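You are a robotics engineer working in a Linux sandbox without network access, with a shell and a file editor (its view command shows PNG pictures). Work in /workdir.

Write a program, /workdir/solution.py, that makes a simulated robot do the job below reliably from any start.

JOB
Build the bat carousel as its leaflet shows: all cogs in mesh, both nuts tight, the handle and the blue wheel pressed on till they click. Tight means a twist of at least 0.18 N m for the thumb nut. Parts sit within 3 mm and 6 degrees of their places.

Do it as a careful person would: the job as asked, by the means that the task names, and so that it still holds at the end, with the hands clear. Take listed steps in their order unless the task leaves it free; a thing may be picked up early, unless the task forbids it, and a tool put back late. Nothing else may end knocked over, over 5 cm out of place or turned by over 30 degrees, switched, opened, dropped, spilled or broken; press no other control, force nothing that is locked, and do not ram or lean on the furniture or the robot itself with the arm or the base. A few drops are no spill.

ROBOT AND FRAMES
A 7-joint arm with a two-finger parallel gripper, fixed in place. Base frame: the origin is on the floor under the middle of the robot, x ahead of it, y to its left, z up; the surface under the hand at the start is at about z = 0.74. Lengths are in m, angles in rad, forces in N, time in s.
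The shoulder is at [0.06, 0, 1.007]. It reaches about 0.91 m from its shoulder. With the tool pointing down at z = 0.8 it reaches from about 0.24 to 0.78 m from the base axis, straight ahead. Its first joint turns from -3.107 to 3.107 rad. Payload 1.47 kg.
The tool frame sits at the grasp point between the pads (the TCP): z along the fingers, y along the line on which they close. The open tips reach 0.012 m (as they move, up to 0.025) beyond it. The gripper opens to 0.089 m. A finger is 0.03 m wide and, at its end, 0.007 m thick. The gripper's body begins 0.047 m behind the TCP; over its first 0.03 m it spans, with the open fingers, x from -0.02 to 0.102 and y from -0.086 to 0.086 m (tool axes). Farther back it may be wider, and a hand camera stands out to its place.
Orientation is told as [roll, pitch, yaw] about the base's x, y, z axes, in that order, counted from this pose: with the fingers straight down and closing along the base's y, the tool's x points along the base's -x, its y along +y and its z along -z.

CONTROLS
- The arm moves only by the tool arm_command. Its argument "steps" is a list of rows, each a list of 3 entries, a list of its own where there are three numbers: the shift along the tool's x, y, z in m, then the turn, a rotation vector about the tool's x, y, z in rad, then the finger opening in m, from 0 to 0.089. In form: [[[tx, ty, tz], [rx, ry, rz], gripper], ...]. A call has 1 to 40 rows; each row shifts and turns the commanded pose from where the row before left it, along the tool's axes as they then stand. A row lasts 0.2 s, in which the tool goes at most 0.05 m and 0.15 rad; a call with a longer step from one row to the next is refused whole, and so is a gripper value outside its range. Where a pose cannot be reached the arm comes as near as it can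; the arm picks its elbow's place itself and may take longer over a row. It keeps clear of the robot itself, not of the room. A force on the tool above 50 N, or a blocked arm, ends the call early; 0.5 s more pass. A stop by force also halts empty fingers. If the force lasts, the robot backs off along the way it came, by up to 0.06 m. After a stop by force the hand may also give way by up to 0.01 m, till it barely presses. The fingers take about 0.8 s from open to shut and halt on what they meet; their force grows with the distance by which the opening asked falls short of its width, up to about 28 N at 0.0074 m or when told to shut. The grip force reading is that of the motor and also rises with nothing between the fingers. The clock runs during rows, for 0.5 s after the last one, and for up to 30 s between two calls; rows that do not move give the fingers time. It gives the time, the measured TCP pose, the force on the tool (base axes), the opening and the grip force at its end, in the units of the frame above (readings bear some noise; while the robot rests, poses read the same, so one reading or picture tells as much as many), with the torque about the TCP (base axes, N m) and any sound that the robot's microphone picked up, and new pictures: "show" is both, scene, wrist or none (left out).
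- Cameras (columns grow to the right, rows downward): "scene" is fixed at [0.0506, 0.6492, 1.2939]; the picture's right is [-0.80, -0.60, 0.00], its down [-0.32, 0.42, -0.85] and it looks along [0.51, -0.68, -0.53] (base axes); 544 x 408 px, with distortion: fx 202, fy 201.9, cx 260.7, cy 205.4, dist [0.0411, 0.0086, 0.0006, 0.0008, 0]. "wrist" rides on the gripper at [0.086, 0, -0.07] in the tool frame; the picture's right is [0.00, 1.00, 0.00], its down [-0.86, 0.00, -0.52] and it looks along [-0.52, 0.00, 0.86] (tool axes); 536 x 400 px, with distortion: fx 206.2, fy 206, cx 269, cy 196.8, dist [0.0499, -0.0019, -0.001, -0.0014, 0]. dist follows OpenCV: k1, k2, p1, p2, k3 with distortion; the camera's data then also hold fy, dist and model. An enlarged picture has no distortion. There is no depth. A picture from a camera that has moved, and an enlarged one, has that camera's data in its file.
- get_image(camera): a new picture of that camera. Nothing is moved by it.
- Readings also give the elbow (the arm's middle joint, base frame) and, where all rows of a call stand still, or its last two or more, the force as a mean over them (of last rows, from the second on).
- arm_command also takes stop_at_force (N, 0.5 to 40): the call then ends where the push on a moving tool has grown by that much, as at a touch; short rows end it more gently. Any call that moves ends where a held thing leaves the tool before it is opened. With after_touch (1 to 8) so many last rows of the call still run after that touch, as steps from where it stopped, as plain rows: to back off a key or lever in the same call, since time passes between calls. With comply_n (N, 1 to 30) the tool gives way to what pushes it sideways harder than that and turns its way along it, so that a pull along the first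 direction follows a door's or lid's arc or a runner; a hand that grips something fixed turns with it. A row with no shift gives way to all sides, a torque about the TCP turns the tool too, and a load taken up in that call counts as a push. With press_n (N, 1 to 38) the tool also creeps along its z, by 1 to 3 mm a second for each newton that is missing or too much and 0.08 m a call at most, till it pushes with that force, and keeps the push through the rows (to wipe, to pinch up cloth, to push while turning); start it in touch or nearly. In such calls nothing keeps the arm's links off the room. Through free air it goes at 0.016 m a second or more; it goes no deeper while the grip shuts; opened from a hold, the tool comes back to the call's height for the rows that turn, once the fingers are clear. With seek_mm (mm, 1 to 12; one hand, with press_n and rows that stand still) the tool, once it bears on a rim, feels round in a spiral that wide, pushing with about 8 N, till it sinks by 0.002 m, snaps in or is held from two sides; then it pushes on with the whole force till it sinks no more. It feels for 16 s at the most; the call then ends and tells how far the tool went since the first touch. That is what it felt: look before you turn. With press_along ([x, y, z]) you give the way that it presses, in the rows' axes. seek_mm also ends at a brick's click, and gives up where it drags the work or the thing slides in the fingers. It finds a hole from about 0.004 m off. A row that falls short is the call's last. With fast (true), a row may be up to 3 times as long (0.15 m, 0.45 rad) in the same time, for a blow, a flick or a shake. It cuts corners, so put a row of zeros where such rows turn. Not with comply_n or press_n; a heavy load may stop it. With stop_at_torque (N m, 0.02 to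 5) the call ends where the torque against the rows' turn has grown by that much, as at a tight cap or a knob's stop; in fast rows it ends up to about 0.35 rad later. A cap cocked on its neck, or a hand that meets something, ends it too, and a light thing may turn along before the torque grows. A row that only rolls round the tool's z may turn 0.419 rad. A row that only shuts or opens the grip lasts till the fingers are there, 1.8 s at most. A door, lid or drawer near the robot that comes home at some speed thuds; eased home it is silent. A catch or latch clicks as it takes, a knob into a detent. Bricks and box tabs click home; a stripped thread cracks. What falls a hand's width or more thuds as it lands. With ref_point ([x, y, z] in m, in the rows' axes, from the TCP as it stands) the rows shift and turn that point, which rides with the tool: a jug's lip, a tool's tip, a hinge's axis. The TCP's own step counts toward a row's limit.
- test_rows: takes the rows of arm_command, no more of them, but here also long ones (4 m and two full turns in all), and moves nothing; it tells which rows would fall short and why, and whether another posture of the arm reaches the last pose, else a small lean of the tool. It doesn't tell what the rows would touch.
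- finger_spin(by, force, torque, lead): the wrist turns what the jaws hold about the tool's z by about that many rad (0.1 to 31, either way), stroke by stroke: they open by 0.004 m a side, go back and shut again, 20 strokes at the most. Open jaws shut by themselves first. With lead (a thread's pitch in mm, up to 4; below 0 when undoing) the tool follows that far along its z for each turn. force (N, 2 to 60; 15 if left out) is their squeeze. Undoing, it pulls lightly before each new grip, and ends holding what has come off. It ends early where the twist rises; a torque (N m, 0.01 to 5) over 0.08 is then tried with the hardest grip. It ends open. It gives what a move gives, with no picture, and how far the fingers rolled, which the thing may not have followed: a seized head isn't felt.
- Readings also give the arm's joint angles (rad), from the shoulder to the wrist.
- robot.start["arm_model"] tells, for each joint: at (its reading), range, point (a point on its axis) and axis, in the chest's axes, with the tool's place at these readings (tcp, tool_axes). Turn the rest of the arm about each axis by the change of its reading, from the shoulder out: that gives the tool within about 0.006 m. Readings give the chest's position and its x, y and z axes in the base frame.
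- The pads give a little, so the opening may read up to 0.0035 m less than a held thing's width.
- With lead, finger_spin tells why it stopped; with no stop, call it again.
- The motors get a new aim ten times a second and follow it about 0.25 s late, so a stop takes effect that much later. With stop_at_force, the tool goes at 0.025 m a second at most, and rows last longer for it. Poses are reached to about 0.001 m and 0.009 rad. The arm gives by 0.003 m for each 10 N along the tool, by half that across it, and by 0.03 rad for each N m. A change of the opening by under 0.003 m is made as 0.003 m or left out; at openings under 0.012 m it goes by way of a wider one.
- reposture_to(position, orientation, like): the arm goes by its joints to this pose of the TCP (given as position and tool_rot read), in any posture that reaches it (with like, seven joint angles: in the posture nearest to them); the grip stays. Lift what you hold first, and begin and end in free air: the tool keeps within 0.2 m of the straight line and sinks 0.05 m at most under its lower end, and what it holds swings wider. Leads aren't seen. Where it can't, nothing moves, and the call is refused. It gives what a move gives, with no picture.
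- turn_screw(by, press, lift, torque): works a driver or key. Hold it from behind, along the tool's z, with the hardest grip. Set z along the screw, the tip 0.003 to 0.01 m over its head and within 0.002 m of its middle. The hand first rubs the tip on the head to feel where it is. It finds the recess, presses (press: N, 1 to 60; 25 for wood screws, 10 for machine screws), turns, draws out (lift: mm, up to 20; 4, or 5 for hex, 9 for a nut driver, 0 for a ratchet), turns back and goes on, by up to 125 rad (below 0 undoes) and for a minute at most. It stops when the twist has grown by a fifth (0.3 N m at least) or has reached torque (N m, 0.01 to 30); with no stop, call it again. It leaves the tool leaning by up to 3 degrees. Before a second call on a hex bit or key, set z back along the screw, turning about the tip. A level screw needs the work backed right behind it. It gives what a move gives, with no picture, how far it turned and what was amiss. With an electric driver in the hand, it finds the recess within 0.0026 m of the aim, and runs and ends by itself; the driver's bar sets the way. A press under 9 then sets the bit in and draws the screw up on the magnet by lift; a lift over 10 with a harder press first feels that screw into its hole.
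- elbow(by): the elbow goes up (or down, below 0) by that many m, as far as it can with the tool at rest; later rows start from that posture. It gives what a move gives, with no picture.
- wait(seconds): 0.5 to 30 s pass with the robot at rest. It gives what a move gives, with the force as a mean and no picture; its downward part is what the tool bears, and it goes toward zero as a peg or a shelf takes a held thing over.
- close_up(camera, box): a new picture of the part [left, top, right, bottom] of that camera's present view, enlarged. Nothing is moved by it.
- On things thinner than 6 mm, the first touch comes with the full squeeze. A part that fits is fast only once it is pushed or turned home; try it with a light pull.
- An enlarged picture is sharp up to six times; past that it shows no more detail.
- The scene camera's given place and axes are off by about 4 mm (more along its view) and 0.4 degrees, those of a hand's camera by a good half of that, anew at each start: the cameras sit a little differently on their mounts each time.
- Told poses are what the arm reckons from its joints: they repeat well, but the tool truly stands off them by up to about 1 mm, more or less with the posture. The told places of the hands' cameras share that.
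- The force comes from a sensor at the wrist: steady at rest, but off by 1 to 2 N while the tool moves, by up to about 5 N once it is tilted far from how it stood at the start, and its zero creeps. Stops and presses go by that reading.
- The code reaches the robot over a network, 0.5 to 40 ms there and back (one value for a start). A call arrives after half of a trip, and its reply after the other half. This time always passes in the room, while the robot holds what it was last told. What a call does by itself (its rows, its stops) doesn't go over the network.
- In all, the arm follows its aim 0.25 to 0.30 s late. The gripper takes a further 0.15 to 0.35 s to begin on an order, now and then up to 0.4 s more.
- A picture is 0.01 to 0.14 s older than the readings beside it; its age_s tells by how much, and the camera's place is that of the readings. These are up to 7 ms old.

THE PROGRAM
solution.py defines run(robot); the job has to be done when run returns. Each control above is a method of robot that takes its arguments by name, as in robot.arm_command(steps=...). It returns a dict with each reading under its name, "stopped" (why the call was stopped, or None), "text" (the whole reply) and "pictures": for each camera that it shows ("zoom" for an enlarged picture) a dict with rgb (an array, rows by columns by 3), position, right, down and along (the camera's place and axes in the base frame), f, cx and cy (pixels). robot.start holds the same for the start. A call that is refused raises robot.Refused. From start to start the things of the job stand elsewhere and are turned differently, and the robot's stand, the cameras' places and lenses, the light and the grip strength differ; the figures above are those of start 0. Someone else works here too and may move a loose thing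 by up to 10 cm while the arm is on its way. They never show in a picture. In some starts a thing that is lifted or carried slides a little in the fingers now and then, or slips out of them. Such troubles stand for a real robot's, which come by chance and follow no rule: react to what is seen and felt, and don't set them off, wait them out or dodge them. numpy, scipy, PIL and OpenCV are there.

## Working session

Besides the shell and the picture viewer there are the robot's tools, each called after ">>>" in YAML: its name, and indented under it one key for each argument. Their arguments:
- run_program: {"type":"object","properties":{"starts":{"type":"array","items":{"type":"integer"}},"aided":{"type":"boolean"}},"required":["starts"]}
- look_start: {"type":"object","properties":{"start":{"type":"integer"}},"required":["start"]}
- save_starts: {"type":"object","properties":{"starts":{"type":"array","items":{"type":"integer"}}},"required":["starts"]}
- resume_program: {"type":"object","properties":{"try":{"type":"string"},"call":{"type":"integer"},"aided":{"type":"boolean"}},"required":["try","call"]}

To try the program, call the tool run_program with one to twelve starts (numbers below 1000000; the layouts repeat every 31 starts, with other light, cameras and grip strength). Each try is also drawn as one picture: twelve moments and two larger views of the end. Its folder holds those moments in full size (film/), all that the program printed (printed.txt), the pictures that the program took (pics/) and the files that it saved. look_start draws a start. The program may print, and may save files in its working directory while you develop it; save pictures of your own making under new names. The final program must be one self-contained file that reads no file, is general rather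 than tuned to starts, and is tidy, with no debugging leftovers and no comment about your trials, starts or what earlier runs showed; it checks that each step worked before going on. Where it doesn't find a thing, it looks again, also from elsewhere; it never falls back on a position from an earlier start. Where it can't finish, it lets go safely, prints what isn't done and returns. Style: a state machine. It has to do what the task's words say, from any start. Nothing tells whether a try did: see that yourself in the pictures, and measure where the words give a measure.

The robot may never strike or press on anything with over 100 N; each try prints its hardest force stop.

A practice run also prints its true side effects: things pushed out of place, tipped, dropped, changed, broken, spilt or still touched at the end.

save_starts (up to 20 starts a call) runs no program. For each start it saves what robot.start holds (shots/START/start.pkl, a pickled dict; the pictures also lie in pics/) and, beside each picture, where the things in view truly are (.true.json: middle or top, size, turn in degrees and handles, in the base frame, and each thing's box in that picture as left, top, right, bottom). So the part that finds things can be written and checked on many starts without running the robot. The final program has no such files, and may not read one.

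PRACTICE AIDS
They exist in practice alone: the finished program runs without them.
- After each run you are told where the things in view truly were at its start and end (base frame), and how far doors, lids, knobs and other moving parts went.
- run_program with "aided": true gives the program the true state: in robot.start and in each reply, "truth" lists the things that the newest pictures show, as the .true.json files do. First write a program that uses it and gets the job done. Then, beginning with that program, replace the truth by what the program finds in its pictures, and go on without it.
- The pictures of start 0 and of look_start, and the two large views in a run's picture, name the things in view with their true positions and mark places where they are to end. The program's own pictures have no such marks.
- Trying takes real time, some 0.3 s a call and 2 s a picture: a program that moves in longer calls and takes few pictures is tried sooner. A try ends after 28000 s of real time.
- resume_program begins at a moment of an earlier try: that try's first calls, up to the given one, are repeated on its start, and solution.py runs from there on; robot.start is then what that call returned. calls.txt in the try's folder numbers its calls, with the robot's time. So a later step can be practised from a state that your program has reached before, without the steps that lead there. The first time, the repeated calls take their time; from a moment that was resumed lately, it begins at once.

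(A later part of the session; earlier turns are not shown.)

```bash
cd /workdir && cat src/70_job.py
```

```text
# ---------------------------------------------------------------- handling a part

class Handler:
    """Takes a part, carries it and lets it down, and keeps track of how it sits in the fingers."""

    def __init__(self, scout):
        self.scout, self.arm, self.eye, self.world = scout, scout.arm, scout.eye, scout.world
        self.thing = None               # the part that is held
        self.grip = None                # its pose in the tool frame
        self.width = 0.0                # its width between the pads

    def is_holding(self):
        return self.thing is not None and max(self.width - 5 * MM, 1.2 * MM) < self.arm.gap < self.width + 3 * MM

    def approach(self, tool):
        """Come in along the fingers, gently. Tells whether the hand got there."""
        arm = self.arm
        arm.glide(arm.line(tool.shifted(-tool.axis * 0.03), 0.02))
        arm.follow(arm.line(tool, 3 * MM) + [tool] * 2, stop_at_force=5)
        return math.dist(arm.pose.p, tool.p) < 2.5 * MM

    def withdraw(self):
        """Draw the hand back along its fingers."""
        aim = self.arm.aim
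        self.arm.glide([aim.shifted(-aim.axis * back * MM) for back in (4, 12, 26, 45)])

    def touch_floor(self):
        """Feel for the floor beside a thin part, and rise by as much as the tips will come down as they close."""
        arm = self.arm
        if not arm.follow(arm.line(arm.aim.shifted(-Z * 5 * MM), MM), stop_at_force=2):
            growth = tip_reach(self.width) - tip_reach(arm.gap)
            arm.follow([arm.aim.shifted(-Z * growth * arm.aim.axis[2])] * 2)

    def take(self, thing, plan):
        """Close the fingers on a part and lift it."""
        arm = self.arm
        self.thing, self.width = thing, plan.width
        if np.median(self.world.heights(thing)) < 4.5 * MM:
            self.touch_floor()
        self.grip = arm.pose.inverse() @ thing.pose
        self.grip.p[1] -= (self.grip @ plan.hold).p[1]
        arm.set_opening(max(0, plan.width - 12 * MM))
        if not self.is_holding():
            self.release()
            raise Trouble(f"the fingers missed the {thing.kind}")
        if not arm.follow([arm.aim.shifted(Z * rise * MM) for rise in (2, 5, 10, 15)], stop_at_force=12):
            if self.is_holding():
                self.release()
            raise Trouble(f"the {thing.kind} didn't come up")
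        arm.glide([arm.aim.shifted(Z * rise * MM) for rise in (15, 35)])
        self.measure()

    def measure(self):
        """See how the part sits in the fingers.

        One picture doesn't tell depth, so a part either sits as deep as before or has slid straight down.
        """
        thing, mesh = self.thing, self.thing.mesh
        thing.pose = self.arm.pose @ self.grip
        if not self.is_holding():
            raise Trouble(f"the {thing.kind} has slipped out")
        view = self.eye.look(thing.middle, mesh.radius + 6 * MM)
        tool, before = view.tool, view.tool @ self.grip
        across = tool.R[:, 1]
        down = unit(across * across[2] - Z)
        pads = Pose(tool((0, 0, tip_reach(self.width) - 8 * MM)), np.c_[np.cross(across, down), across, down])
        starts = [pads @ Pose(Z * slide * MM, turn(Y * pivot * DEG)) @ pads.inverse() @ before
                  for slide in (0, 3, 6, 9) for pivot in (-20, -10, 0, 10, 20)]
        slid = best_fit([view], mesh, starts, (2, 1, 0.5), (0.15, 0.5, 5, 2, 8, 5), pads.R)
        kept = fit([view], mesh, before, (2, 1, 0.5), (1, 0.5, 0.1, 2, 4, 5), tool.R)
        is_kept = (math.dist(kept(mesh.middle), before(mesh.middle)) < 1.2 * MM
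                   and evidence([view], mesh, kept) > 0.75 * evidence([view], mesh, slid))
        thing.pose = kept if is_kept else slid
        if thing.kind == "wheel" and thing.pose.tilt < 10 * DEG:
            thing.pose = squared([view], thing.kind, thing.pose)
        note("grip", "kept" if is_kept else "SLID", tool.R.T @ (thing.middle - before(mesh.middle)) / MM, tool.R.T @ turn_of(thing.pose.R @ before.R.T) / DEG)
        if not self.scout.is_shown(thing, [view], 0.33, 0.45):
            raise Trouble(f"the {thing.kind} isn't seen in the fingers")
        self.grip = tool.inverse() @ thing.pose

    def tool_at(self, place, above=0.0):
        """The tool's pose with the part so far above a place."""
        return place.shifted(Z * above) @ self.grip.inverse()

    def carry(self, place, above):
        corners = self.grip(self.thing.mesh.corners)
        load = np.array([corners.min(0), corners.max(0)])
        self.scout.travel(self.tool_at(place, above), held=self.thing, load=load)

    def lower(self, level, force):
        """Let the part down, a little past a level, till it bears on something. Returns the height left."""
        goal = self.arm.aim.shifted(Z * (level - 3 * MM - (self.arm.aim @ self.grip).p[2]))
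        self.arm.follow(self.arm.line(goal, 1.25 * MM) + [goal], stop_at_force=force)
        self.thing.pose = self.arm.pose @ self.grip
        if not self.is_holding():
            raise Trouble(f"the {self.thing.kind} has slipped out")
        note("   left", (self.thing.pose.p[2] - level) / MM)
        return self.thing.pose.p[2] - level

    def slide_on(self, level):
        """Let the part down onto its pin or into its hole; where it bears on a rim, feel for the way in."""
        left = self.lower(level, 4)
        while left > 2 * MM:
            self.arm.press(8, seek_mm=3)
            before, left = left, self.lower(level, 4)
            if left > max(before - 1.5 * MM, 2 * MM):
                return False
        return True

    def dab_in(self, level, spread):
        """Dab the part down at spots on a spiral till it finds its hole; rubbing would drag the wheel round."""
        first = self.arm.aim
        for k in range(1, 15):
            if self.lower(level, 2) < 6 * MM:
                return self.lower(level, 4) < 2 * MM
            aside = turn(Z * 2.4 * k) @ X * spread * math.sqrt(k)
            self.arm.follow([Pose(np.r_[self.arm.aim.p[:2], first.p[2]], first.R)] + [first.shifted(aside)] * 2)
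        return False

    def release(self):
        self.thing.pose, self.thing = self.arm.pose @ self.grip, None
        self.arm.set_opening(max(self.width, self.arm.gap) + 6 * MM)
        self.withdraw()


# ---------------------------------------------------------------- the job

MOST_TRIES = 20                         # for each step of the leaflet
MOST_COST = 15                          # of a plan that is worth trying
THREAD_LEAD = 1.25
TIGHT = (0.26, 0.21)                    # twists to ask for, at first and if the fingers slip at that
PUSHES = (8, 14, 20, 26, 32, 38)
DRIFT = 0.9 * MM                        # the arm bends outward by this from one push to the next


class State(enum.Enum):
    SURVEY = "survey"
    CHOOSE = "choose"
    PICK = "pick"
    DRAG = "drag"
    SET_DOWN = "set_down"
    PUT_ON = "put_on"
    CHECK = "check"
    TIGHTEN = "tighten"
    PRESS = "press"
    TICK_OFF = "tick_off"
    FIND = "find"
    RECOVER = "recover"
    INSPECT = "inspect"
    GIVE_UP = "give_up"
    DONE = "done"


class Builder:
    """The state machine: each state is a method that returns the next state."""

    def __init__(self, robot):
        self.arm = Arm(robot)
        self.scout = Scout(self.arm)
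        self.world = self.planner = self.carousel = self.handler = None
        self.thing = self.plan = None   # the part being worked on, and how
        self.direct = False             # whether the plan ends on the part's seat
        self.tries = collections.Counter()

    @property
    def step(self):
        return len(self.carousel.parts) if self.carousel else -1

    def run(self, state=State.SURVEY):
        while state is not State.DONE:
            try:
                state = getattr(self, state.value)()
            except (Trouble, self.arm.robot.Refused) as trouble:
                print(f"{state.value}: {trouble}")
                state = State.DONE if state is State.GIVE_UP else State.RECOVER
            if state in (State.CHOOSE, State.RECOVER):
                self.tries[self.step] += 1
                if self.tries[self.step] > MOST_TRIES:
                    state = State.GIVE_UP

    # -- states

    def survey(self):
        side = -1 if self.tries[self.step] % 2 else 1
        survey = self.scout.sweep(side)
        if not self.scout.find_site(survey):
            raise Trouble("the plinth isn't found")
        self.world, self.planner = self.scout.world, self.scout.planner
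        self.carousel, self.handler = Carousel(self.world), Handler(self.scout)
        self.scout.take_stock(survey, side, LOOKS, at_home=True)
        return State.CHOOSE

    def choose(self):
        """Take the leaflet's next step: choose a part for it and a way to hold it."""
        kind, self.thing = self.carousel.next_kind, None
        if kind is None:
            return State.INSPECT
        loose = [thing for thing in self.world.things if thing.kind == kind and thing not in self.carousel.parts]
        if not loose:
            return State.FIND
        for self.thing in loose:
            if self.carousel.seat_of(self.thing):
                return self.securing_state()
        depth, rest, most_lean = FITS[kind]
        seats = [(seat.shifted(Z * rest * MM), price) for seat, price in self.carousel.seats(kind)]
        loose.sort(key=lambda thing: math.dist(thing.middle, seats[0][0].p))
        ways = (("seat", most_lean), ("upright", 55), ("seat", 61), ("side", 61), ("as it lies", 55))
        for (goal, lean), self.thing in itertools.product(ways, loose):
            self.direct = goal == "seat"
            places = seats if self.direct else self.resting_places(goal)
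            self.plan = self.planner.best_transfer(self.thing, places, lean, (depth - rest + 30) * MM)
            if self.plan and self.plan.cost < MOST_COST:
                return State.PICK
        return State.DRAG

    def pick(self):
        thing, plan = self.thing, self.plan
        tool = thing.pose @ plan.hold
        self.planner.barred.append(tool)
        self.scout.travel(tool.shifted(-tool.axis * HOVER), plan.opening)
        if not self.scout.refit(thing, [thing.pose], (2, 2, 0.1, 0.5, 0.5, 4)):
            return State.FIND
        if not self.handler.approach(thing.pose @ plan.hold):
            self.handler.withdraw()
            raise Trouble(f"the fingers met something on their way to the {thing.kind}")
        self.handler.take(thing, plan)
        self.planner.barred.pop()
        return State.PUT_ON if self.direct else State.SET_DOWN

    def drag(self):
        """No grip fits where the part lies: slide it into the open under the shut finger tips."""
        tool, shift = self.planner.drag(self.thing)
        self.scout.travel(tool.shifted(Z * HOVER), 0)
        self.arm.set_opening(0)
        self.handler.approach(tool)
        self.arm.press(4)
        self.arm.press(4, self.arm.line(self.arm.aim.shifted(shift), 3 * MM))
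        self.handler.withdraw()
        self.thing.pose = self.thing.pose.shifted(shift)
        return State.FIND

    def set_down(self):
        """Put the part down on a free spot, to take it anew."""
        place = self.plan.place
        self.handler.carry(place, 22 * MM)
        self.handler.lower(place.p[2] - 4 * MM, 2)
        self.handler.release()
        self.thing.pose.p[2] = place.p[2]
        is_there = self.scout.refit(self.thing, [self.thing.pose], (2, 2, 0.1, 3, 3, 6))
        return State.CHOOSE if is_there and turned(self.thing.pose, place) < 10 * DEG else State.FIND

    def put_on(self):
        """Bring the part over its seat, and let it down onto it."""
        handler, arm, plan, kind = self.handler, self.arm, self.plan, self.thing.kind
        slide, arm.has_clicked = (FITS[kind][0] - FITS[kind][1]) * MM, False
        for attempt in range(6):
            handler.carry(plan.place, slide + 28 * MM)
            handler.measure()
            self.measure_site(plan.place)
            self.measure_base(kind)
            plan.place = self.nearest_seat(slide)
            arm.glide(arm.line(handler.tool_at(plan.place, slide + 8 * MM), 0.02))
            arm.follow(arm.line(handler.tool_at(plan.place, slide + 2.5 * MM), 0.02))
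            if kind in STOP_AT:
                raise Trouble("stop")
            level = plan.place.p[2]
            if handler.dab_in(level, (0.6 + 0.1 * attempt) * MM) if kind == "bat" else handler.slide_on(level):
                handler.release()
                return State.CHECK
            rise = handler.tool_at(plan.place, slide + 8 * MM).p[2] - arm.aim.p[2]
            arm.follow(arm.line(arm.aim.shifted(Z * rise), 0.01))
            if kind == "wheel":         # its square socket is hidden, and may lie in any of three ways
                handler.grip = handler.grip.spun(120 * DEG)
                plan.place = self.nearest_seat(slide)
        raise Trouble(f"the {kind} doesn't go onto its seat")

    def check(self):
        """See whether the part has stayed on its seat."""
        if self.thing.kind == "bat":
            self.measure_base("bat")
        if not self.scout.refit(self.thing, [self.thing.pose, self.plan.place], (0.7, 0.7, 2, 1, 1, 6)):
            return State.FIND
        return self.securing_state() if self.carousel.seat_of(self.thing) else State.FIND

    def tighten(self):
        """Spin the nut down its stud till the twist is well over what makes it tight."""
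        arm, nut = self.arm, self.thing
        seat = self.carousel.seat_of(nut)
        tool = self.overhead(np.r_[seat.p[:2], nut.pose.p[2] + 3.2 * MM], nut.pose.heading + ROUND[1::2] * DEG, 0.027)
        self.scout.travel(tool.shifted(Z * HOVER), 0.039)
        if not self.handler.approach(tool):
            self.handler.withdraw()
            raise Trouble("the fingers don't get round the nut")
        left = (nut.pose.p[2] - seat.p[2] + 2 * MM) / (THREAD_LEAD * MM) * 2 * math.pi
        torque, is_tight = TIGHT[self.tries[self.step] > 3], False
        while left > 0.5 and not is_tight:
            reply = arm.call("finger_spin", by=min(left, 31), lead=THREAD_LEAD, torque=torque, force=20)
            is_tight = "torque asked" in (reply["stopped"] or "")
            left = 0 if reply["stopped"] else left - max(abs(reply["fingers rolled"]), 3)
        arm.opening = arm.gap
        self.handler.withdraw()
        starts = [Pose(seat.p + Z * up * MM).spun(a * DEG) for up in (0, 3, 6) for a in (0, 10, 20)]
        if not self.scout.refit(nut, starts, (0.5, 0.5, 2, 1, 1, 6)):
            return State.FIND
        return State.TICK_OFF if is_tight and nut.pose.p[2] < seat.p[2] + 2 * MM else State.CHOOSE

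    def press(self):
        """Push the part home on its shaft with the shut finger tips, till it clicks."""
        arm, thing = self.arm, self.thing
        top = thing.pose(np.array(PUSH_POINTS[thing.kind]) * MM)
        headings = thing.pose.heading + (np.array([90, 270]) if thing.kind == "handle" else ROUND) * DEG
        tool = self.overhead(top, headings, 0)
        self.scout.travel(tool.shifted(Z * HOVER), 0)
        arm.set_opening(0)
        self.handler.approach(tool.shifted(-Z * 3 * MM))
        inward = -unit(tool.p * [1, 1, 0])
        for force in PUSHES:
            has_clicked = arm.has_clicked
            arm.press(force, arm.line(arm.aim.shifted(inward * DRIFT), DRIFT / 4))
            note("   tip z", (arm.pose.p[2] - tip_reach(0) - self.world.site.p[2]) / MM)
            if has_clicked:
                break
        seat = self.carousel.seat_of(thing)
        is_down = arm.pose.p[2] - tip_reach(0) < seat(np.array(PUSH_POINTS[thing.kind]) * MM)[2] + 1.3 * MM
        self.handler.withdraw()
        pressed = Pose(seat.p, turn(Z * thing.pose.heading))
        if not self.scout.refit(thing, [pressed], (1, 1, 0.5, 0.5, 0.5, 6)):
            return State.FIND
        return State.TICK_OFF if arm.has_clicked or is_down else State.CHOOSE

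    def tick_off(self):
        self.carousel.parts.append(self.thing)
        self.arm.has_clicked = False
        return State.CHOOSE

    def find(self):
        """Look for the part that is needed next."""
        near, thing, self.thing = None, self.thing, None
        if thing:
            self.world.things.remove(thing)
            near = thing.middle
        kind = self.carousel.next_kind
        self.scout.find_again(kind, near, [seat for seat, _ in self.carousel.seats(kind)])
        return State.CHOOSE

    def recover(self):
        """After trouble: put down what is held, get the hand clear, and look again."""
        if self.world is None:
            return State.SURVEY
        self.arm.follow([self.arm.pose] * 3)
        if self.handler.is_holding():
            self.put_aside()
        elif self.handler.thing:
            self.thing.pose, self.handler.thing = self.arm.pose @ self.handler.grip, None
        self.rise()
        if not self.planner.reaches([self.arm.aim]):
            self.arm.reposture(self.scout.station(self.arm.kinematics.bearing(self.arm.aim.p), 0.5, 1.05, 1))
        return State.FIND if self.thing else State.CHOOSE

    def inspect(self):
        """See that the bats, which stand loose, are still in their holes; then leave the carousel."""
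        self.scout.look_from(self.carousel.base("bat").middle + Z * 0.02, 15, 0.06)
        self.measure_base("bat")
        for self.thing in self.carousel.all_of("bat"):
            self.carousel.parts.remove(self.thing)
            is_there = self.scout.refit(self.thing, [self.thing.pose], (0.7, 0.7, 0.5, 1, 1, 6))
            if not (is_there and self.carousel.seat_of(self.thing)):
                return State.FIND
            self.carousel.parts.append(self.thing)
        self.rise()
        print("The carousel is built.")
        return State.DONE

    def give_up(self):
        print("Not done:", ", ".join(KIT[max(self.step, 0):]))
        if self.handler and self.handler.is_holding():
            self.put_aside()
        self.rise()
        return State.DONE

    # -- what the states share

    def securing_state(self):
        """What is left to do for a part that is on its seat."""
        if self.thing.kind == "nut":
            return State.TIGHTEN
        return State.PRESS if self.thing.kind in SHAFTS else State.TICK_OFF

    def resting_places(self, goal):
        """Where the part may be set down, with prices; on its side, it is best taken from left or right."""
        thing, places = self.thing, []
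        tipped, on_side = RIGHTING[thing.kind]
        for rank, spot in enumerate(self.planner.free_spots(thing)):
            if goal != "upright":
                outward = unit(spot * [1, 1, 0])
                poses = lying_poses(thing, spot, on_side if goal == "side" else None)
                places += [(pose, 0.3 * rank + 2 * abs(pose.axis @ outward + 0.3)) for pose in poses]
            else:
                places += [(pose, 0.3 * rank) for pose in upright_poses(thing.kind, spot)]
                if thing.pose.tilt > (tipped + 10) * DEG > 10 * DEG:
                    places += [(pose, 0.3 * rank + 2) for pose in lying_poses(thing, spot, tipped)]
        falls = (0, 6, 12) if tipped or goal != "upright" else (0,)
        return [(pose.shifted(Z * fall * MM), price + 0.2 * fall) for pose, price in places for fall in falls]

    def overhead(self, point, headings, opening):
        """The easiest free pose with the fingers straight down and their tips at a point."""
        tools = [Pose(point + Z * tip_reach(opening), tool_axes(heading)) for heading in headings]
        tools.sort(key=lambda tool: self.planner.awkwardness(tool.p[None], tool.R[None])[0])
        for tool in tools:
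            if self.planner.suits(tool, [opening], self.world.cloud(self.thing), MM, HOVER):
                return tool
        raise Trouble(f"there is no room for the hand over the {self.thing.kind}")

    def nearest_seat(self, slide):
        """Of the ways in which the held part may sit on its seat, the one that the hand gets to most easily."""
        handler, kind = self.handler, self.thing.kind
        held, cloud = self.arm.pose @ handler.grip, self.world.cloud(self.thing)
        seats = [seat.shifted(Z * FITS[kind][1] * MM) for seat, _ in self.carousel.seats(kind)]
        for seat in sorted(seats, key=lambda pose: turned(pose, held)):
            if (math.dist(seat.p[:2], self.plan.place.p[:2]) < 15 * MM and angle(seat.axis, held.axis) < 40 * DEG
                    and self.planner.suits(handler.tool_at(seat), [handler.width], cloud, 0, slide + 30 * MM)):
                return seat
        raise Trouble(f"the {kind} sits badly in the fingers")

    def measure_site(self, place):
        """See where the plinth stands now."""
        world = self.world
        view = self.scout.eye.look(np.r_[place.p[:2], world.site.p[2]], 0.09, world.screens()[:-2])
        starts = [world.site.shifted(np.array([x, y, 0]) * MM) for x in (0, -3, 3) for y in (0, -3, 3)]
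        site = best_fit([view], PLINTH, starts, (2, 1, 0.5, 0.5), (1.5, 1.5, 0.05, 0.02, 0.02, 0.5))
        note("site change", (site.p - world.site.p) / MM, (site.heading - world.site.heading) / DEG, np.array(match([view], PLINTH, site)))
        self.carousel.move(Pose(site.p, turn(Z * site.heading)))

    def measure_base(self, kind):
        """See how the part is turned that one of this kind has to meet."""
        base = self.carousel.base(kind)
        if base:
            view = self.scout.eye.look(base.middle, base.mesh.radius + 3 * MM, self.world.screens(base))
            starts = [base.pose.spun(a * DEG) for a in (0, -7, 7, -14, 14)]
            pose = best_fit([view], base.mesh, starts, (1.5, 0.8, 0.5), (0.5, 0.5, 0.1, 0.3, 0.3, 5))
            note("base change", (pose.p - base.pose.p) / MM, (pose.heading - base.pose.heading) / DEG, np.array(match([view], base.mesh, pose)))
            self.carousel.turn(base, pose if kind in TEETH else squared([view], base.kind, pose))

    def put_aside(self):
        """Let the held part down on a free spot, as it is; if there is no way there, right below."""
        handler, thing = self.handler, self.handler.thing
        thing.pose = self.arm.pose @ handler.grip
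        foot = np.r_[thing.middle[:2], thing.cloud[:, 2].min()]
        for spot in self.planner.free_spots(thing):
            try:
                handler.carry(thing.pose.shifted(spot - foot), 35 * MM)
                break
            except Trouble:
                continue
        thing.pose = self.arm.pose @ handler.grip
        handler.lower(thing.pose.p[2] - thing.cloud[:, 2].min() + self.world.level(TABLE_TOP - 5), 2)
        handler.release()

    def rise(self):
        """Take the hand up, well clear of everything."""
        aim = self.arm.aim
        height = max(0, (self.world.level(200) if self.world else 1.0) - aim.p[2])
        self.arm.glide(self.arm.line(aim.shifted(Z * height - unit(aim.p * [1, 1, 0]) * 0.1 * height), 0.03))


def run(robot):
    Builder(robot).run()
```

```bash
cd /workdir && cat src/40_eye.py src/60_seats.py
```

```text
# ---------------------------------------------------------------- finding things

# Each part's colours, as ranges of the log ratios red/green and green/blue and of log brightness,
# all less those of the board; the area in mm² that it shows from above; its middle's height in mm.
GREY = [(-0.36, -0.15, -0.55, -0.21, -0.5, 9)]
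YELLOW = [(-0.4, 0.2, 0.27, 9, -1.2, 9), (-0.4, -0.16, -0.06, 9, 0, 9)]
BLACK = [(-0.5, 0.3, -0.6, 0.4, -9, -0.7)]
LOOKS = {
    "bridge": (BLACK + [(-0.4, -0.12, -0.6, -0.2, -9, 0.2)], 5500, 12),
    "wheel": ([(-9, -0.2, -9, -0.6, -2, 9)], 2700, 30),
    "bat": (BLACK, 330, 25),
    "orange cog": ([(0.24, 9, 0, 9, -2, 9)], 1900, 10),
    "purple cog": ([(-0.15, 9, -9, -0.6, -2, 9)], 1200, 12),
    "green cog": ([(-9, -0.5, -0.02, 9, -2, 9)], 1400, 8),
    "handle": (YELLOW, 700, 9),
    "nut": (YELLOW, 620, 10),
    "white cog": (GREY, 750, 10),
    "spacer": (GREY, 260, 20),
}


def tints(rgb):
    r, g, b = np.moveaxis(np.log(cv2.GaussianBlur(rgb.astype(np.float32), (0, 0), 0.8) + 8), 2, 0)
    return np.dstack([r - g, g - b, g])


def tinted(picture, ranges):
    """The mask of a picture of tints that lies in any of the ranges."""
    masks = [cv2.inRange(picture, bounds[::2], bounds[1::2]) for bounds in np.array(ranges, float)]
    return np.maximum.reduce(masks)


def sample(view, picture, points):
    """Which points a view shows, and the picture's values there."""
    pixels = np.round(view.project(points)).astype(int)
    shown = np.all((pixels >= 0) & (pixels < view.size), -1)
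    return shown, picture[pixels[shown, 1], pixels[shown, 0]]


def evidence(views, mesh, pose):
    share, length = match(views, mesh, pose)
    return (share - 0.25) * length


def best_fit(views, mesh, starts, *settings):
    """Fit from several first guesses, and keep the pose that explains most edges."""
    return max((fit(views, mesh, start, *settings) for start in starts), key=lambda p: evidence(views, mesh, p))


def levelled(views, mesh, pose):
    """The same pose set level, if it is nearly so and the views allow it."""
    up = pose.R[:, np.abs(pose.R[2]).argmax()]
    R = swing(up * np.sign(up[2]), Z) @ pose.R
    if np.linalg.norm(turn_of(R @ pose.R.T)) > 14 * DEG:
        return pose
    level = fit(views, mesh, Pose(pose(mesh.middle) - R @ mesh.middle, R), (2, 1, 0.5), (5, 5, 5, 0.02, 0.02, 10))
    return level if evidence(views, mesh, level) > 0.88 * evidence(views, mesh, pose) else pose


def squared(views, kind, pose):
    """The same pose, turned about its axis till the wheel's holes or a cog's square top match too."""
    if kind == "wheel":
        starts = [pose.spun(a * DEG) for a in np.arange(-60, 60, 7.5)]
        return best_fit(views, MESHES[kind], starts, (2, 1, 0.5), (0.1, 0.1, 0.05, 0.1, 0.1, 5), pose.R)
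    if kind not in SHAFTS.values():
        return pose
    poses = [pose.spun(wrap(k * PERIODS[kind], 90) * DEG) for k in range(TEETH[kind] // 4)]
    tops = [fit(views, SQUARE, start, (1, 0.5), (0.5, 0.5, 0.5, 0.1, 0.1, 0.1)) for start in poses]
    scores = [match(views, SQUARE, top)[0] for top in tops]
    note("   square", np.array(scores))
    return poses[np.argmax(scores)]


@functools.cache
def attitudes(kind, most_tilt):
    """The ways that a part may lie, tilted by up to so many degrees."""
    spin, step = (1.5, 90) if kind == "bridge" else (20, 20) if PERIODS[kind] > 40 else (14, 15)
    spins = np.linspace(0, PERIODS[kind], round(PERIODS[kind] / spin) if kind != "nut" else 1, endpoint=False)
    found = []
    for tilt in np.linspace(0, 180, 2 * round(90 / step) + 1):
        count = max(1, round(360 * math.sin(tilt * DEG) / step))
        for way in np.arange(count) * 2 * math.pi / count if tilt <= most_tilt else ():
            lean = turn(np.array([math.cos(way), math.sin(way), 0]) * tilt * DEG)
            found += [lean @ turn(Z * a * DEG) for a in spins]
    return found


class Survey:
    """Pictures of a stretch of the table from above."""

    def __init__(self, views):
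        self.views = views
        self.tints = [tints(view.rgb) for view in views]

    def plinth_guesses(self, level):
        """Poses of the reddish patches of about the plinth's size, the likeliest first."""
        cell = 2.5 * MM
        x, y = np.meshgrid(np.arange(0.2, 0.95, cell), np.arange(-0.6, 0.7, cell), indexing="ij")
        grid = np.stack([x, y, np.full(x.shape, level)], -1)
        total, count = np.zeros(grid.shape), np.zeros(x.shape)
        for view, picture in zip(self.views, self.tints):
            shown, values = sample(view, picture, grid)
            total[shown] += values
            count[shown] += 1
        colour = total / np.maximum(count, 1)[..., None]
        redness = colour[..., 0] - 0.85 * colour[..., 1]
        wood = np.median(redness[(count > 0) & (colour[..., 0] > 0)])
        mask = ((count > 0) & (redness > wood + 0.09)).astype(np.uint8)
        mask = cv2.morphologyEx(cv2.morphologyEx(mask, cv2.MORPH_CLOSE, np.ones((5, 5))), cv2.MORPH_OPEN, np.ones((13, 13)))
        guesses = []
        for contour in cv2.findContours(mask, cv2.RETR_EXTERNAL, cv2.CHAIN_APPROX_SIMPLE)[0]:
            corners = cv2.boxPoints(cv2.minAreaRect(contour))[:, ::-1] * cell + grid[0, 0, :2]
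            short, long = sorted(np.diff(corners[:3], axis=0), key=np.linalg.norm)
            misfit = abs(np.linalg.norm(long) - 0.25) + abs(np.linalg.norm(short) - 0.1)
            heading = math.atan2(long[1], long[0]) + (math.pi if long[1] > 0 else 0)
            guesses.append((misfit, Pose(np.r_[corners.mean(0), level], turn(Z * heading))))
        return [pose for misfit, pose in sorted(guesses, key=lambda item: item[0]) if misfit < 0.08]

    def board_tint(self, site):
        x, y = np.meshgrid(np.arange(-320, 320, 10), np.arange(-70, 220, 10))
        points = site(np.stack([x, y, np.full(x.shape, BOARD_TOP)], -1) * MM)
        values = [sample(view, picture, points)[1] for view, picture in zip(self.views, self.tints)]
        return np.median(np.concatenate(values), 0)

    def leaflet(self, site):
        starts = [site @ Pose(np.array([x, y, TABLE_TOP]) * MM, turn(X * LEAFLET_LEAN))
                  for x in (-40, -15, 15, 40) for y in (245, 260, 275, 290)]
        views = [view for view in self.views if len(view.edges(LEAFLET, starts[5])[0]) > 20]
        return best_fit(views, LEAFLET, starts, (12, 8, 5, 3, 2), (40, 40, 0.1, 0.05, 0.05, 4))

    def clutter(self, world, board):
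        """Points on large pale things, such as a cloth, beside the board."""
        points = []
        for view, picture in zip(self.views, self.tints):
            mask = cv2.morphologyEx(tinted(picture - board, GREY), cv2.MORPH_CLOSE, np.ones((15, 15)))
            mask = cv2.morphologyEx(mask, cv2.MORPH_OPEN, np.ones((55, 55)))
            points.append(view.on_level(np.argwhere(mask[::8, ::8])[:, ::-1] * 8, world.level(TABLE_TOP + 25)))
        x, y, _ = world.site.local(np.concatenate(points)).T
        cells = np.unique(np.round(np.c_[x, y][(np.abs(x) > 0.335) & (np.abs(x) < 0.55) & (y < 0.2)] * 100), axis=0)
        return world.site(np.concatenate([np.c_[cells * 10, np.full(len(cells), TABLE_TOP + height)]
                                          for height in (15, 35, 55)]) * MM)

    def sightings(self, kind, world, board):
        """Where patches of a part's colour and size lie on their own, the likeliest first."""
        ranges, area, height = LOOKS[kind]
        level, spots = world.level(BOARD_TOP - 3 + height), []
        known = [thing.pose(thing.mesh.corners) for thing in world.things if LOOKS[thing.kind][0][0] == ranges[0]]
        for view, picture in zip(self.views, self.tints):
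            mask = cv2.morphologyEx(tinted(picture - board, ranges), cv2.MORPH_CLOSE, np.ones((5, 5)))
            for corners in known:
                outline = cv2.convexHull(view.project(corners).clip(-1e4, 1e4).astype(np.int32))
                cv2.polylines(cv2.fillConvexPoly(mask, outline, 0), [outline], True, 0, 9)
            mask = cv2.morphologyEx(mask, cv2.MORPH_OPEN, np.ones((3, 3)))
            _, _, stats, centres = cv2.connectedComponentsWithStats(mask)
            for (x, y, w, h, pixels), centre in zip(stats[1:], centres[1:]):
                point, ray = view.on_level(centre, level), unit(view.rays(centre))
                seen = pixels * (view.pixel_size(point) / MM) ** 2 * (ray @ view.camera.axis)
                around = np.count_nonzero(mask[max(0, y - 20):y + h + 20, max(0, x - 20):x + w + 20])
                cut = min(x, y) == 0 or x + w == view.size[0] or y + h == view.size[1]
                score = min(seen / area, area / seen) * pixels / around * (0.6 if cut else 1)
                if score > 0.06 and not world.is_scenery(view.camera.p, point):
                    spots.append((score, point))
        found = []
        while spots:
            middle = max(spots, key=lambda spot: spot[0])[1]
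            group = [spot for spot in spots if math.dist(spot[1], middle) < 0.022]
            spots = [spot for spot in spots if math.dist(spot[1], middle) >= 0.022]
            scores = np.array([score for score, _ in group])
            found.append((scores.max() + 0.1 * scores.sum(), scores @ [point for _, point in group] / scores.sum()))
        return [point for _, point in sorted(found, key=lambda item: -item[0] * (0.2 if world.is_taken(item[1]) else 1))]


class Eye:
    """Takes enlarged pictures with the hand camera."""

    def __init__(self, arm):
        picture = arm.robot.start["pictures"]["wrist"]
        self.arm, self.lens = arm, Pose()
        self.f, self.centre = picture["f"], np.array([picture["cx"], picture["cy"]])
        self.size, self.bulge = np.array(picture["rgb"].shape[1::-1]), picture["dist"][0]

    def frame(self, box, screens=()):
        picture = self.arm.robot.close_up(camera="wrist", box=[int(side) for side in box])["pictures"]["zoom"]
        view = View(picture, self.lens, screens)
        view.screens.append((Hand.at(self.arm.gap).screen, view.tool))
        self.arm.stands_at(view.tool)
        return view

    def look(self, point, radius, screens=()):
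        """A picture of all that lies within a radius of a point."""
        q = (self.arm.pose @ CAMERA_MOUNT @ self.lens).local(point)
        depth = max(q[2], 0.03)
        spot = q[:2] / depth
        middle = spot * (1 + self.bulge * spot @ spot) * self.f + self.centre
        half = np.clip(radius * self.f / depth * math.sqrt(1 + spot @ spot), 34, self.size[1] / 2 - 2)
        half = half * self.size / self.size[1]
        middle = np.clip(middle, half, self.size - half)
        return self.frame(np.r_[middle - half, middle + half], screens)

    def strip(self):
        """Two pictures that together show what lies ahead of the fingers."""
        width, height = self.size
        return [self.frame((left * width, 0.01 * height, (left + 0.5) * width, 0.51 * height))
                for left in (0.055, 0.445)]


# ---------------------------------------------------------------- where the parts go

FLIP = Pose(R=turn(X * math.pi))
# For each part: how far it slides onto its seat, and how much of that is left once it bears on its thread
# or its catch, in mm; and how far the hand may lean as it is put on, in degrees.
FITS = {"orange cog": (18, 0, 31), "white cog": (18, 0, 31), "green cog": (18, 0, 31), "purple cog": (18, 0, 31),
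        "spacer": (45, 0, 24), "bridge": (36.2, 0, 16), "nut": (12, 7.5, 31),
        "handle": (10, 3, 31), "wheel": (10, 3, 31), "bat": (12, 0, 31)}
PUSH_POINTS = {"handle": (-1.5, 0, 14), "wheel": (0, 0, 38)}
SPACER_HEIGHT, BRIDGE_TOP, SHAFT_SHOULDER, BAT_FOOT = 25.0, 33.0, 50.0, 26.0
EITHER_WAY_UP = {"spacer": SPACER_HEIGHT}
# Tilts from which a part that is let go falls upright, and at which it rests on its side, in degrees.
RIGHTING = {"orange cog": (40, 113), "white cog": (45, 90), "green cog": (45, 90), "purple cog": (35, 107),
            "spacer": (0, 90), "bridge": (40, 90), "nut": (25, 90), "handle": (0, 90), "wheel": (49, 90), "bat": (0, 90)}


class Carousel:
    """The parts that have been put on, and the seats of the next one."""

    def __init__(self, world):
        self.world, self.parts = world, []

    @property
    def next_kind(self):
        return KIT[len(self.parts)] if len(self.parts) < len(KIT) else None

    def all_of(self, kind):
        return [part for part in self.parts if part.kind == kind]

    def base(self, kind):
        """The turning part that a part meshes with or sits on, if any."""
        if kind in TEETH:
            return self.parts[-1] if self.parts else None
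        return next(iter(self.all_of({**SHAFTS, "bat": "wheel"}.get(kind))), None)

    def move(self, site):
        """The plinth has play in its guides, and takes all its parts along."""
        for part in self.parts:
            part.pose = site @ self.world.site.inverse() @ part.pose
        self.world.site = site

    def turn(self, base, pose):
        for bat in self.all_of("bat") if base.kind == "wheel" else ():
            bat.pose = pose @ base.pose.inverse() @ bat.pose
        base.pose = pose

    def upright(self, x, z, heading=0.0):
        return (self.world.site @ Pose((x * MM, 0, z * MM))).spun(heading)

    def heading(self, thing):
        return (self.world.site.inverse() @ thing.pose).heading

    def seats(self, kind):
        """The poses in which the next part may sit, each with a price."""
        base = self.base(kind)
        if kind == "orange cog":
            return [(self.upright(PINS[kind], WASHER, k * math.pi / 8), 0.4 * (k % 4 > 0)) for k in range(16)]
        if kind in TEETH:
            offset = wrap(self.heading(base), 2 * math.pi / TEETH[base.kind]) * TEETH[base.kind]
            headings = math.pi + (math.pi - offset + 2 * math.pi * np.arange(TEETH[kind])) / TEETH[kind]
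            return [(self.upright(PINS[kind], WASHER, heading), 0) for heading in headings]
        if kind == "bridge":
            return [(self.upright(0, SPACER_HEIGHT, heading), 0) for heading in (0, math.pi)]
        if kind in SHAFTS:
            shoulder = Pose(base.pose.p + Z * SHAFT_SHOULDER * MM, self.world.site.R)
            headings = self.heading(base) + np.arange(4) * math.pi / 2
            return [(shoulder.spun(a), math.cos(a) + 1 if kind == "handle" else 0) for a in headings]
        if kind == "bat":
            holes = [base.pose.spun(a) @ Pose(np.array([WHEEL_HOLE_RADIUS, 0, BAT_FOOT]) * MM) for a in WHEEL_HOLES]
            poses = [hole.spun(way * math.pi / 2) for hole in holes for way in (-1, 1)]
        else:
            height = BRIDGE_TOP if kind == "nut" else 0
            poses = [pose for x in STUDS for pose in upright_poses(kind, self.upright(x, height).p)]
        return [(pose, 0) for pose in poses
                if all(math.dist(pose.p[:2], part.pose.p[:2]) > 15 * MM for part in self.all_of(kind))]

    def seat_of(self, thing):
        """The seat that a loose part is already on, or None."""
        pose = thing.pose
        if thing.kind in EITHER_WAY_UP and pose.tilt > 90 * DEG:
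            pose = pose @ Pose(Z * EITHER_WAY_UP[thing.kind] * MM) @ FLIP
        rest = FITS[thing.kind][1]
        most_tilt, most_off = (13, 3) if rest else (8, 4.5) if thing.kind == "bat" else (6, 3)
        for seat, _ in self.seats(thing.kind):
            x, y, z = (pose.p - seat.p) / MM
            is_turned = thing.kind == "bat" and abs(wrap(pose.heading - seat.heading)) > 4 * DEG
            if pose.tilt < most_tilt * DEG and math.hypot(x, y) < most_off and -3 < z < rest + 2.5 and not is_turned:
                return seat
        return None


def upright_poses(kind, foot):
    """The poses in which a part stands upright on a spot."""
    poses = [Pose(foot).spun(a * DEG) for a in ROUND]
    if kind in EITHER_WAY_UP:
        poses += [pose.shifted(Z * EITHER_WAY_UP[kind] * MM) @ FLIP for pose in poses]
    return poses


def lying_poses(thing, spot, tilt):
    """The poses in which a part touches a spot with its axis at a tilt; if it is round, its same side stays up."""
    mesh, (x, y, _) = thing.mesh, thing.pose.R[2]
    roll = math.atan2(x, y) / DEG
    rolls = {"handle": (-6.5, 186.5), "bat": (0, 90, 180, 270), "bridge": (0, 180), "nut": [roll - wrap(roll - 15, 30)]}
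    poses = []
    for roll in [roll] if tilt is None else rolls.get(thing.kind, [roll]):
        for heading in ROUND[::2]:
            R = turn(Z * heading * DEG) @ turn(X * (thing.pose.tilt if tilt is None else tilt * DEG)) @ turn(Z * roll * DEG)
            poses.append(Pose(spot - R @ mesh.middle - Z * ((mesh.corners - mesh.middle) @ R[2]).min(), R))
    return poses
```

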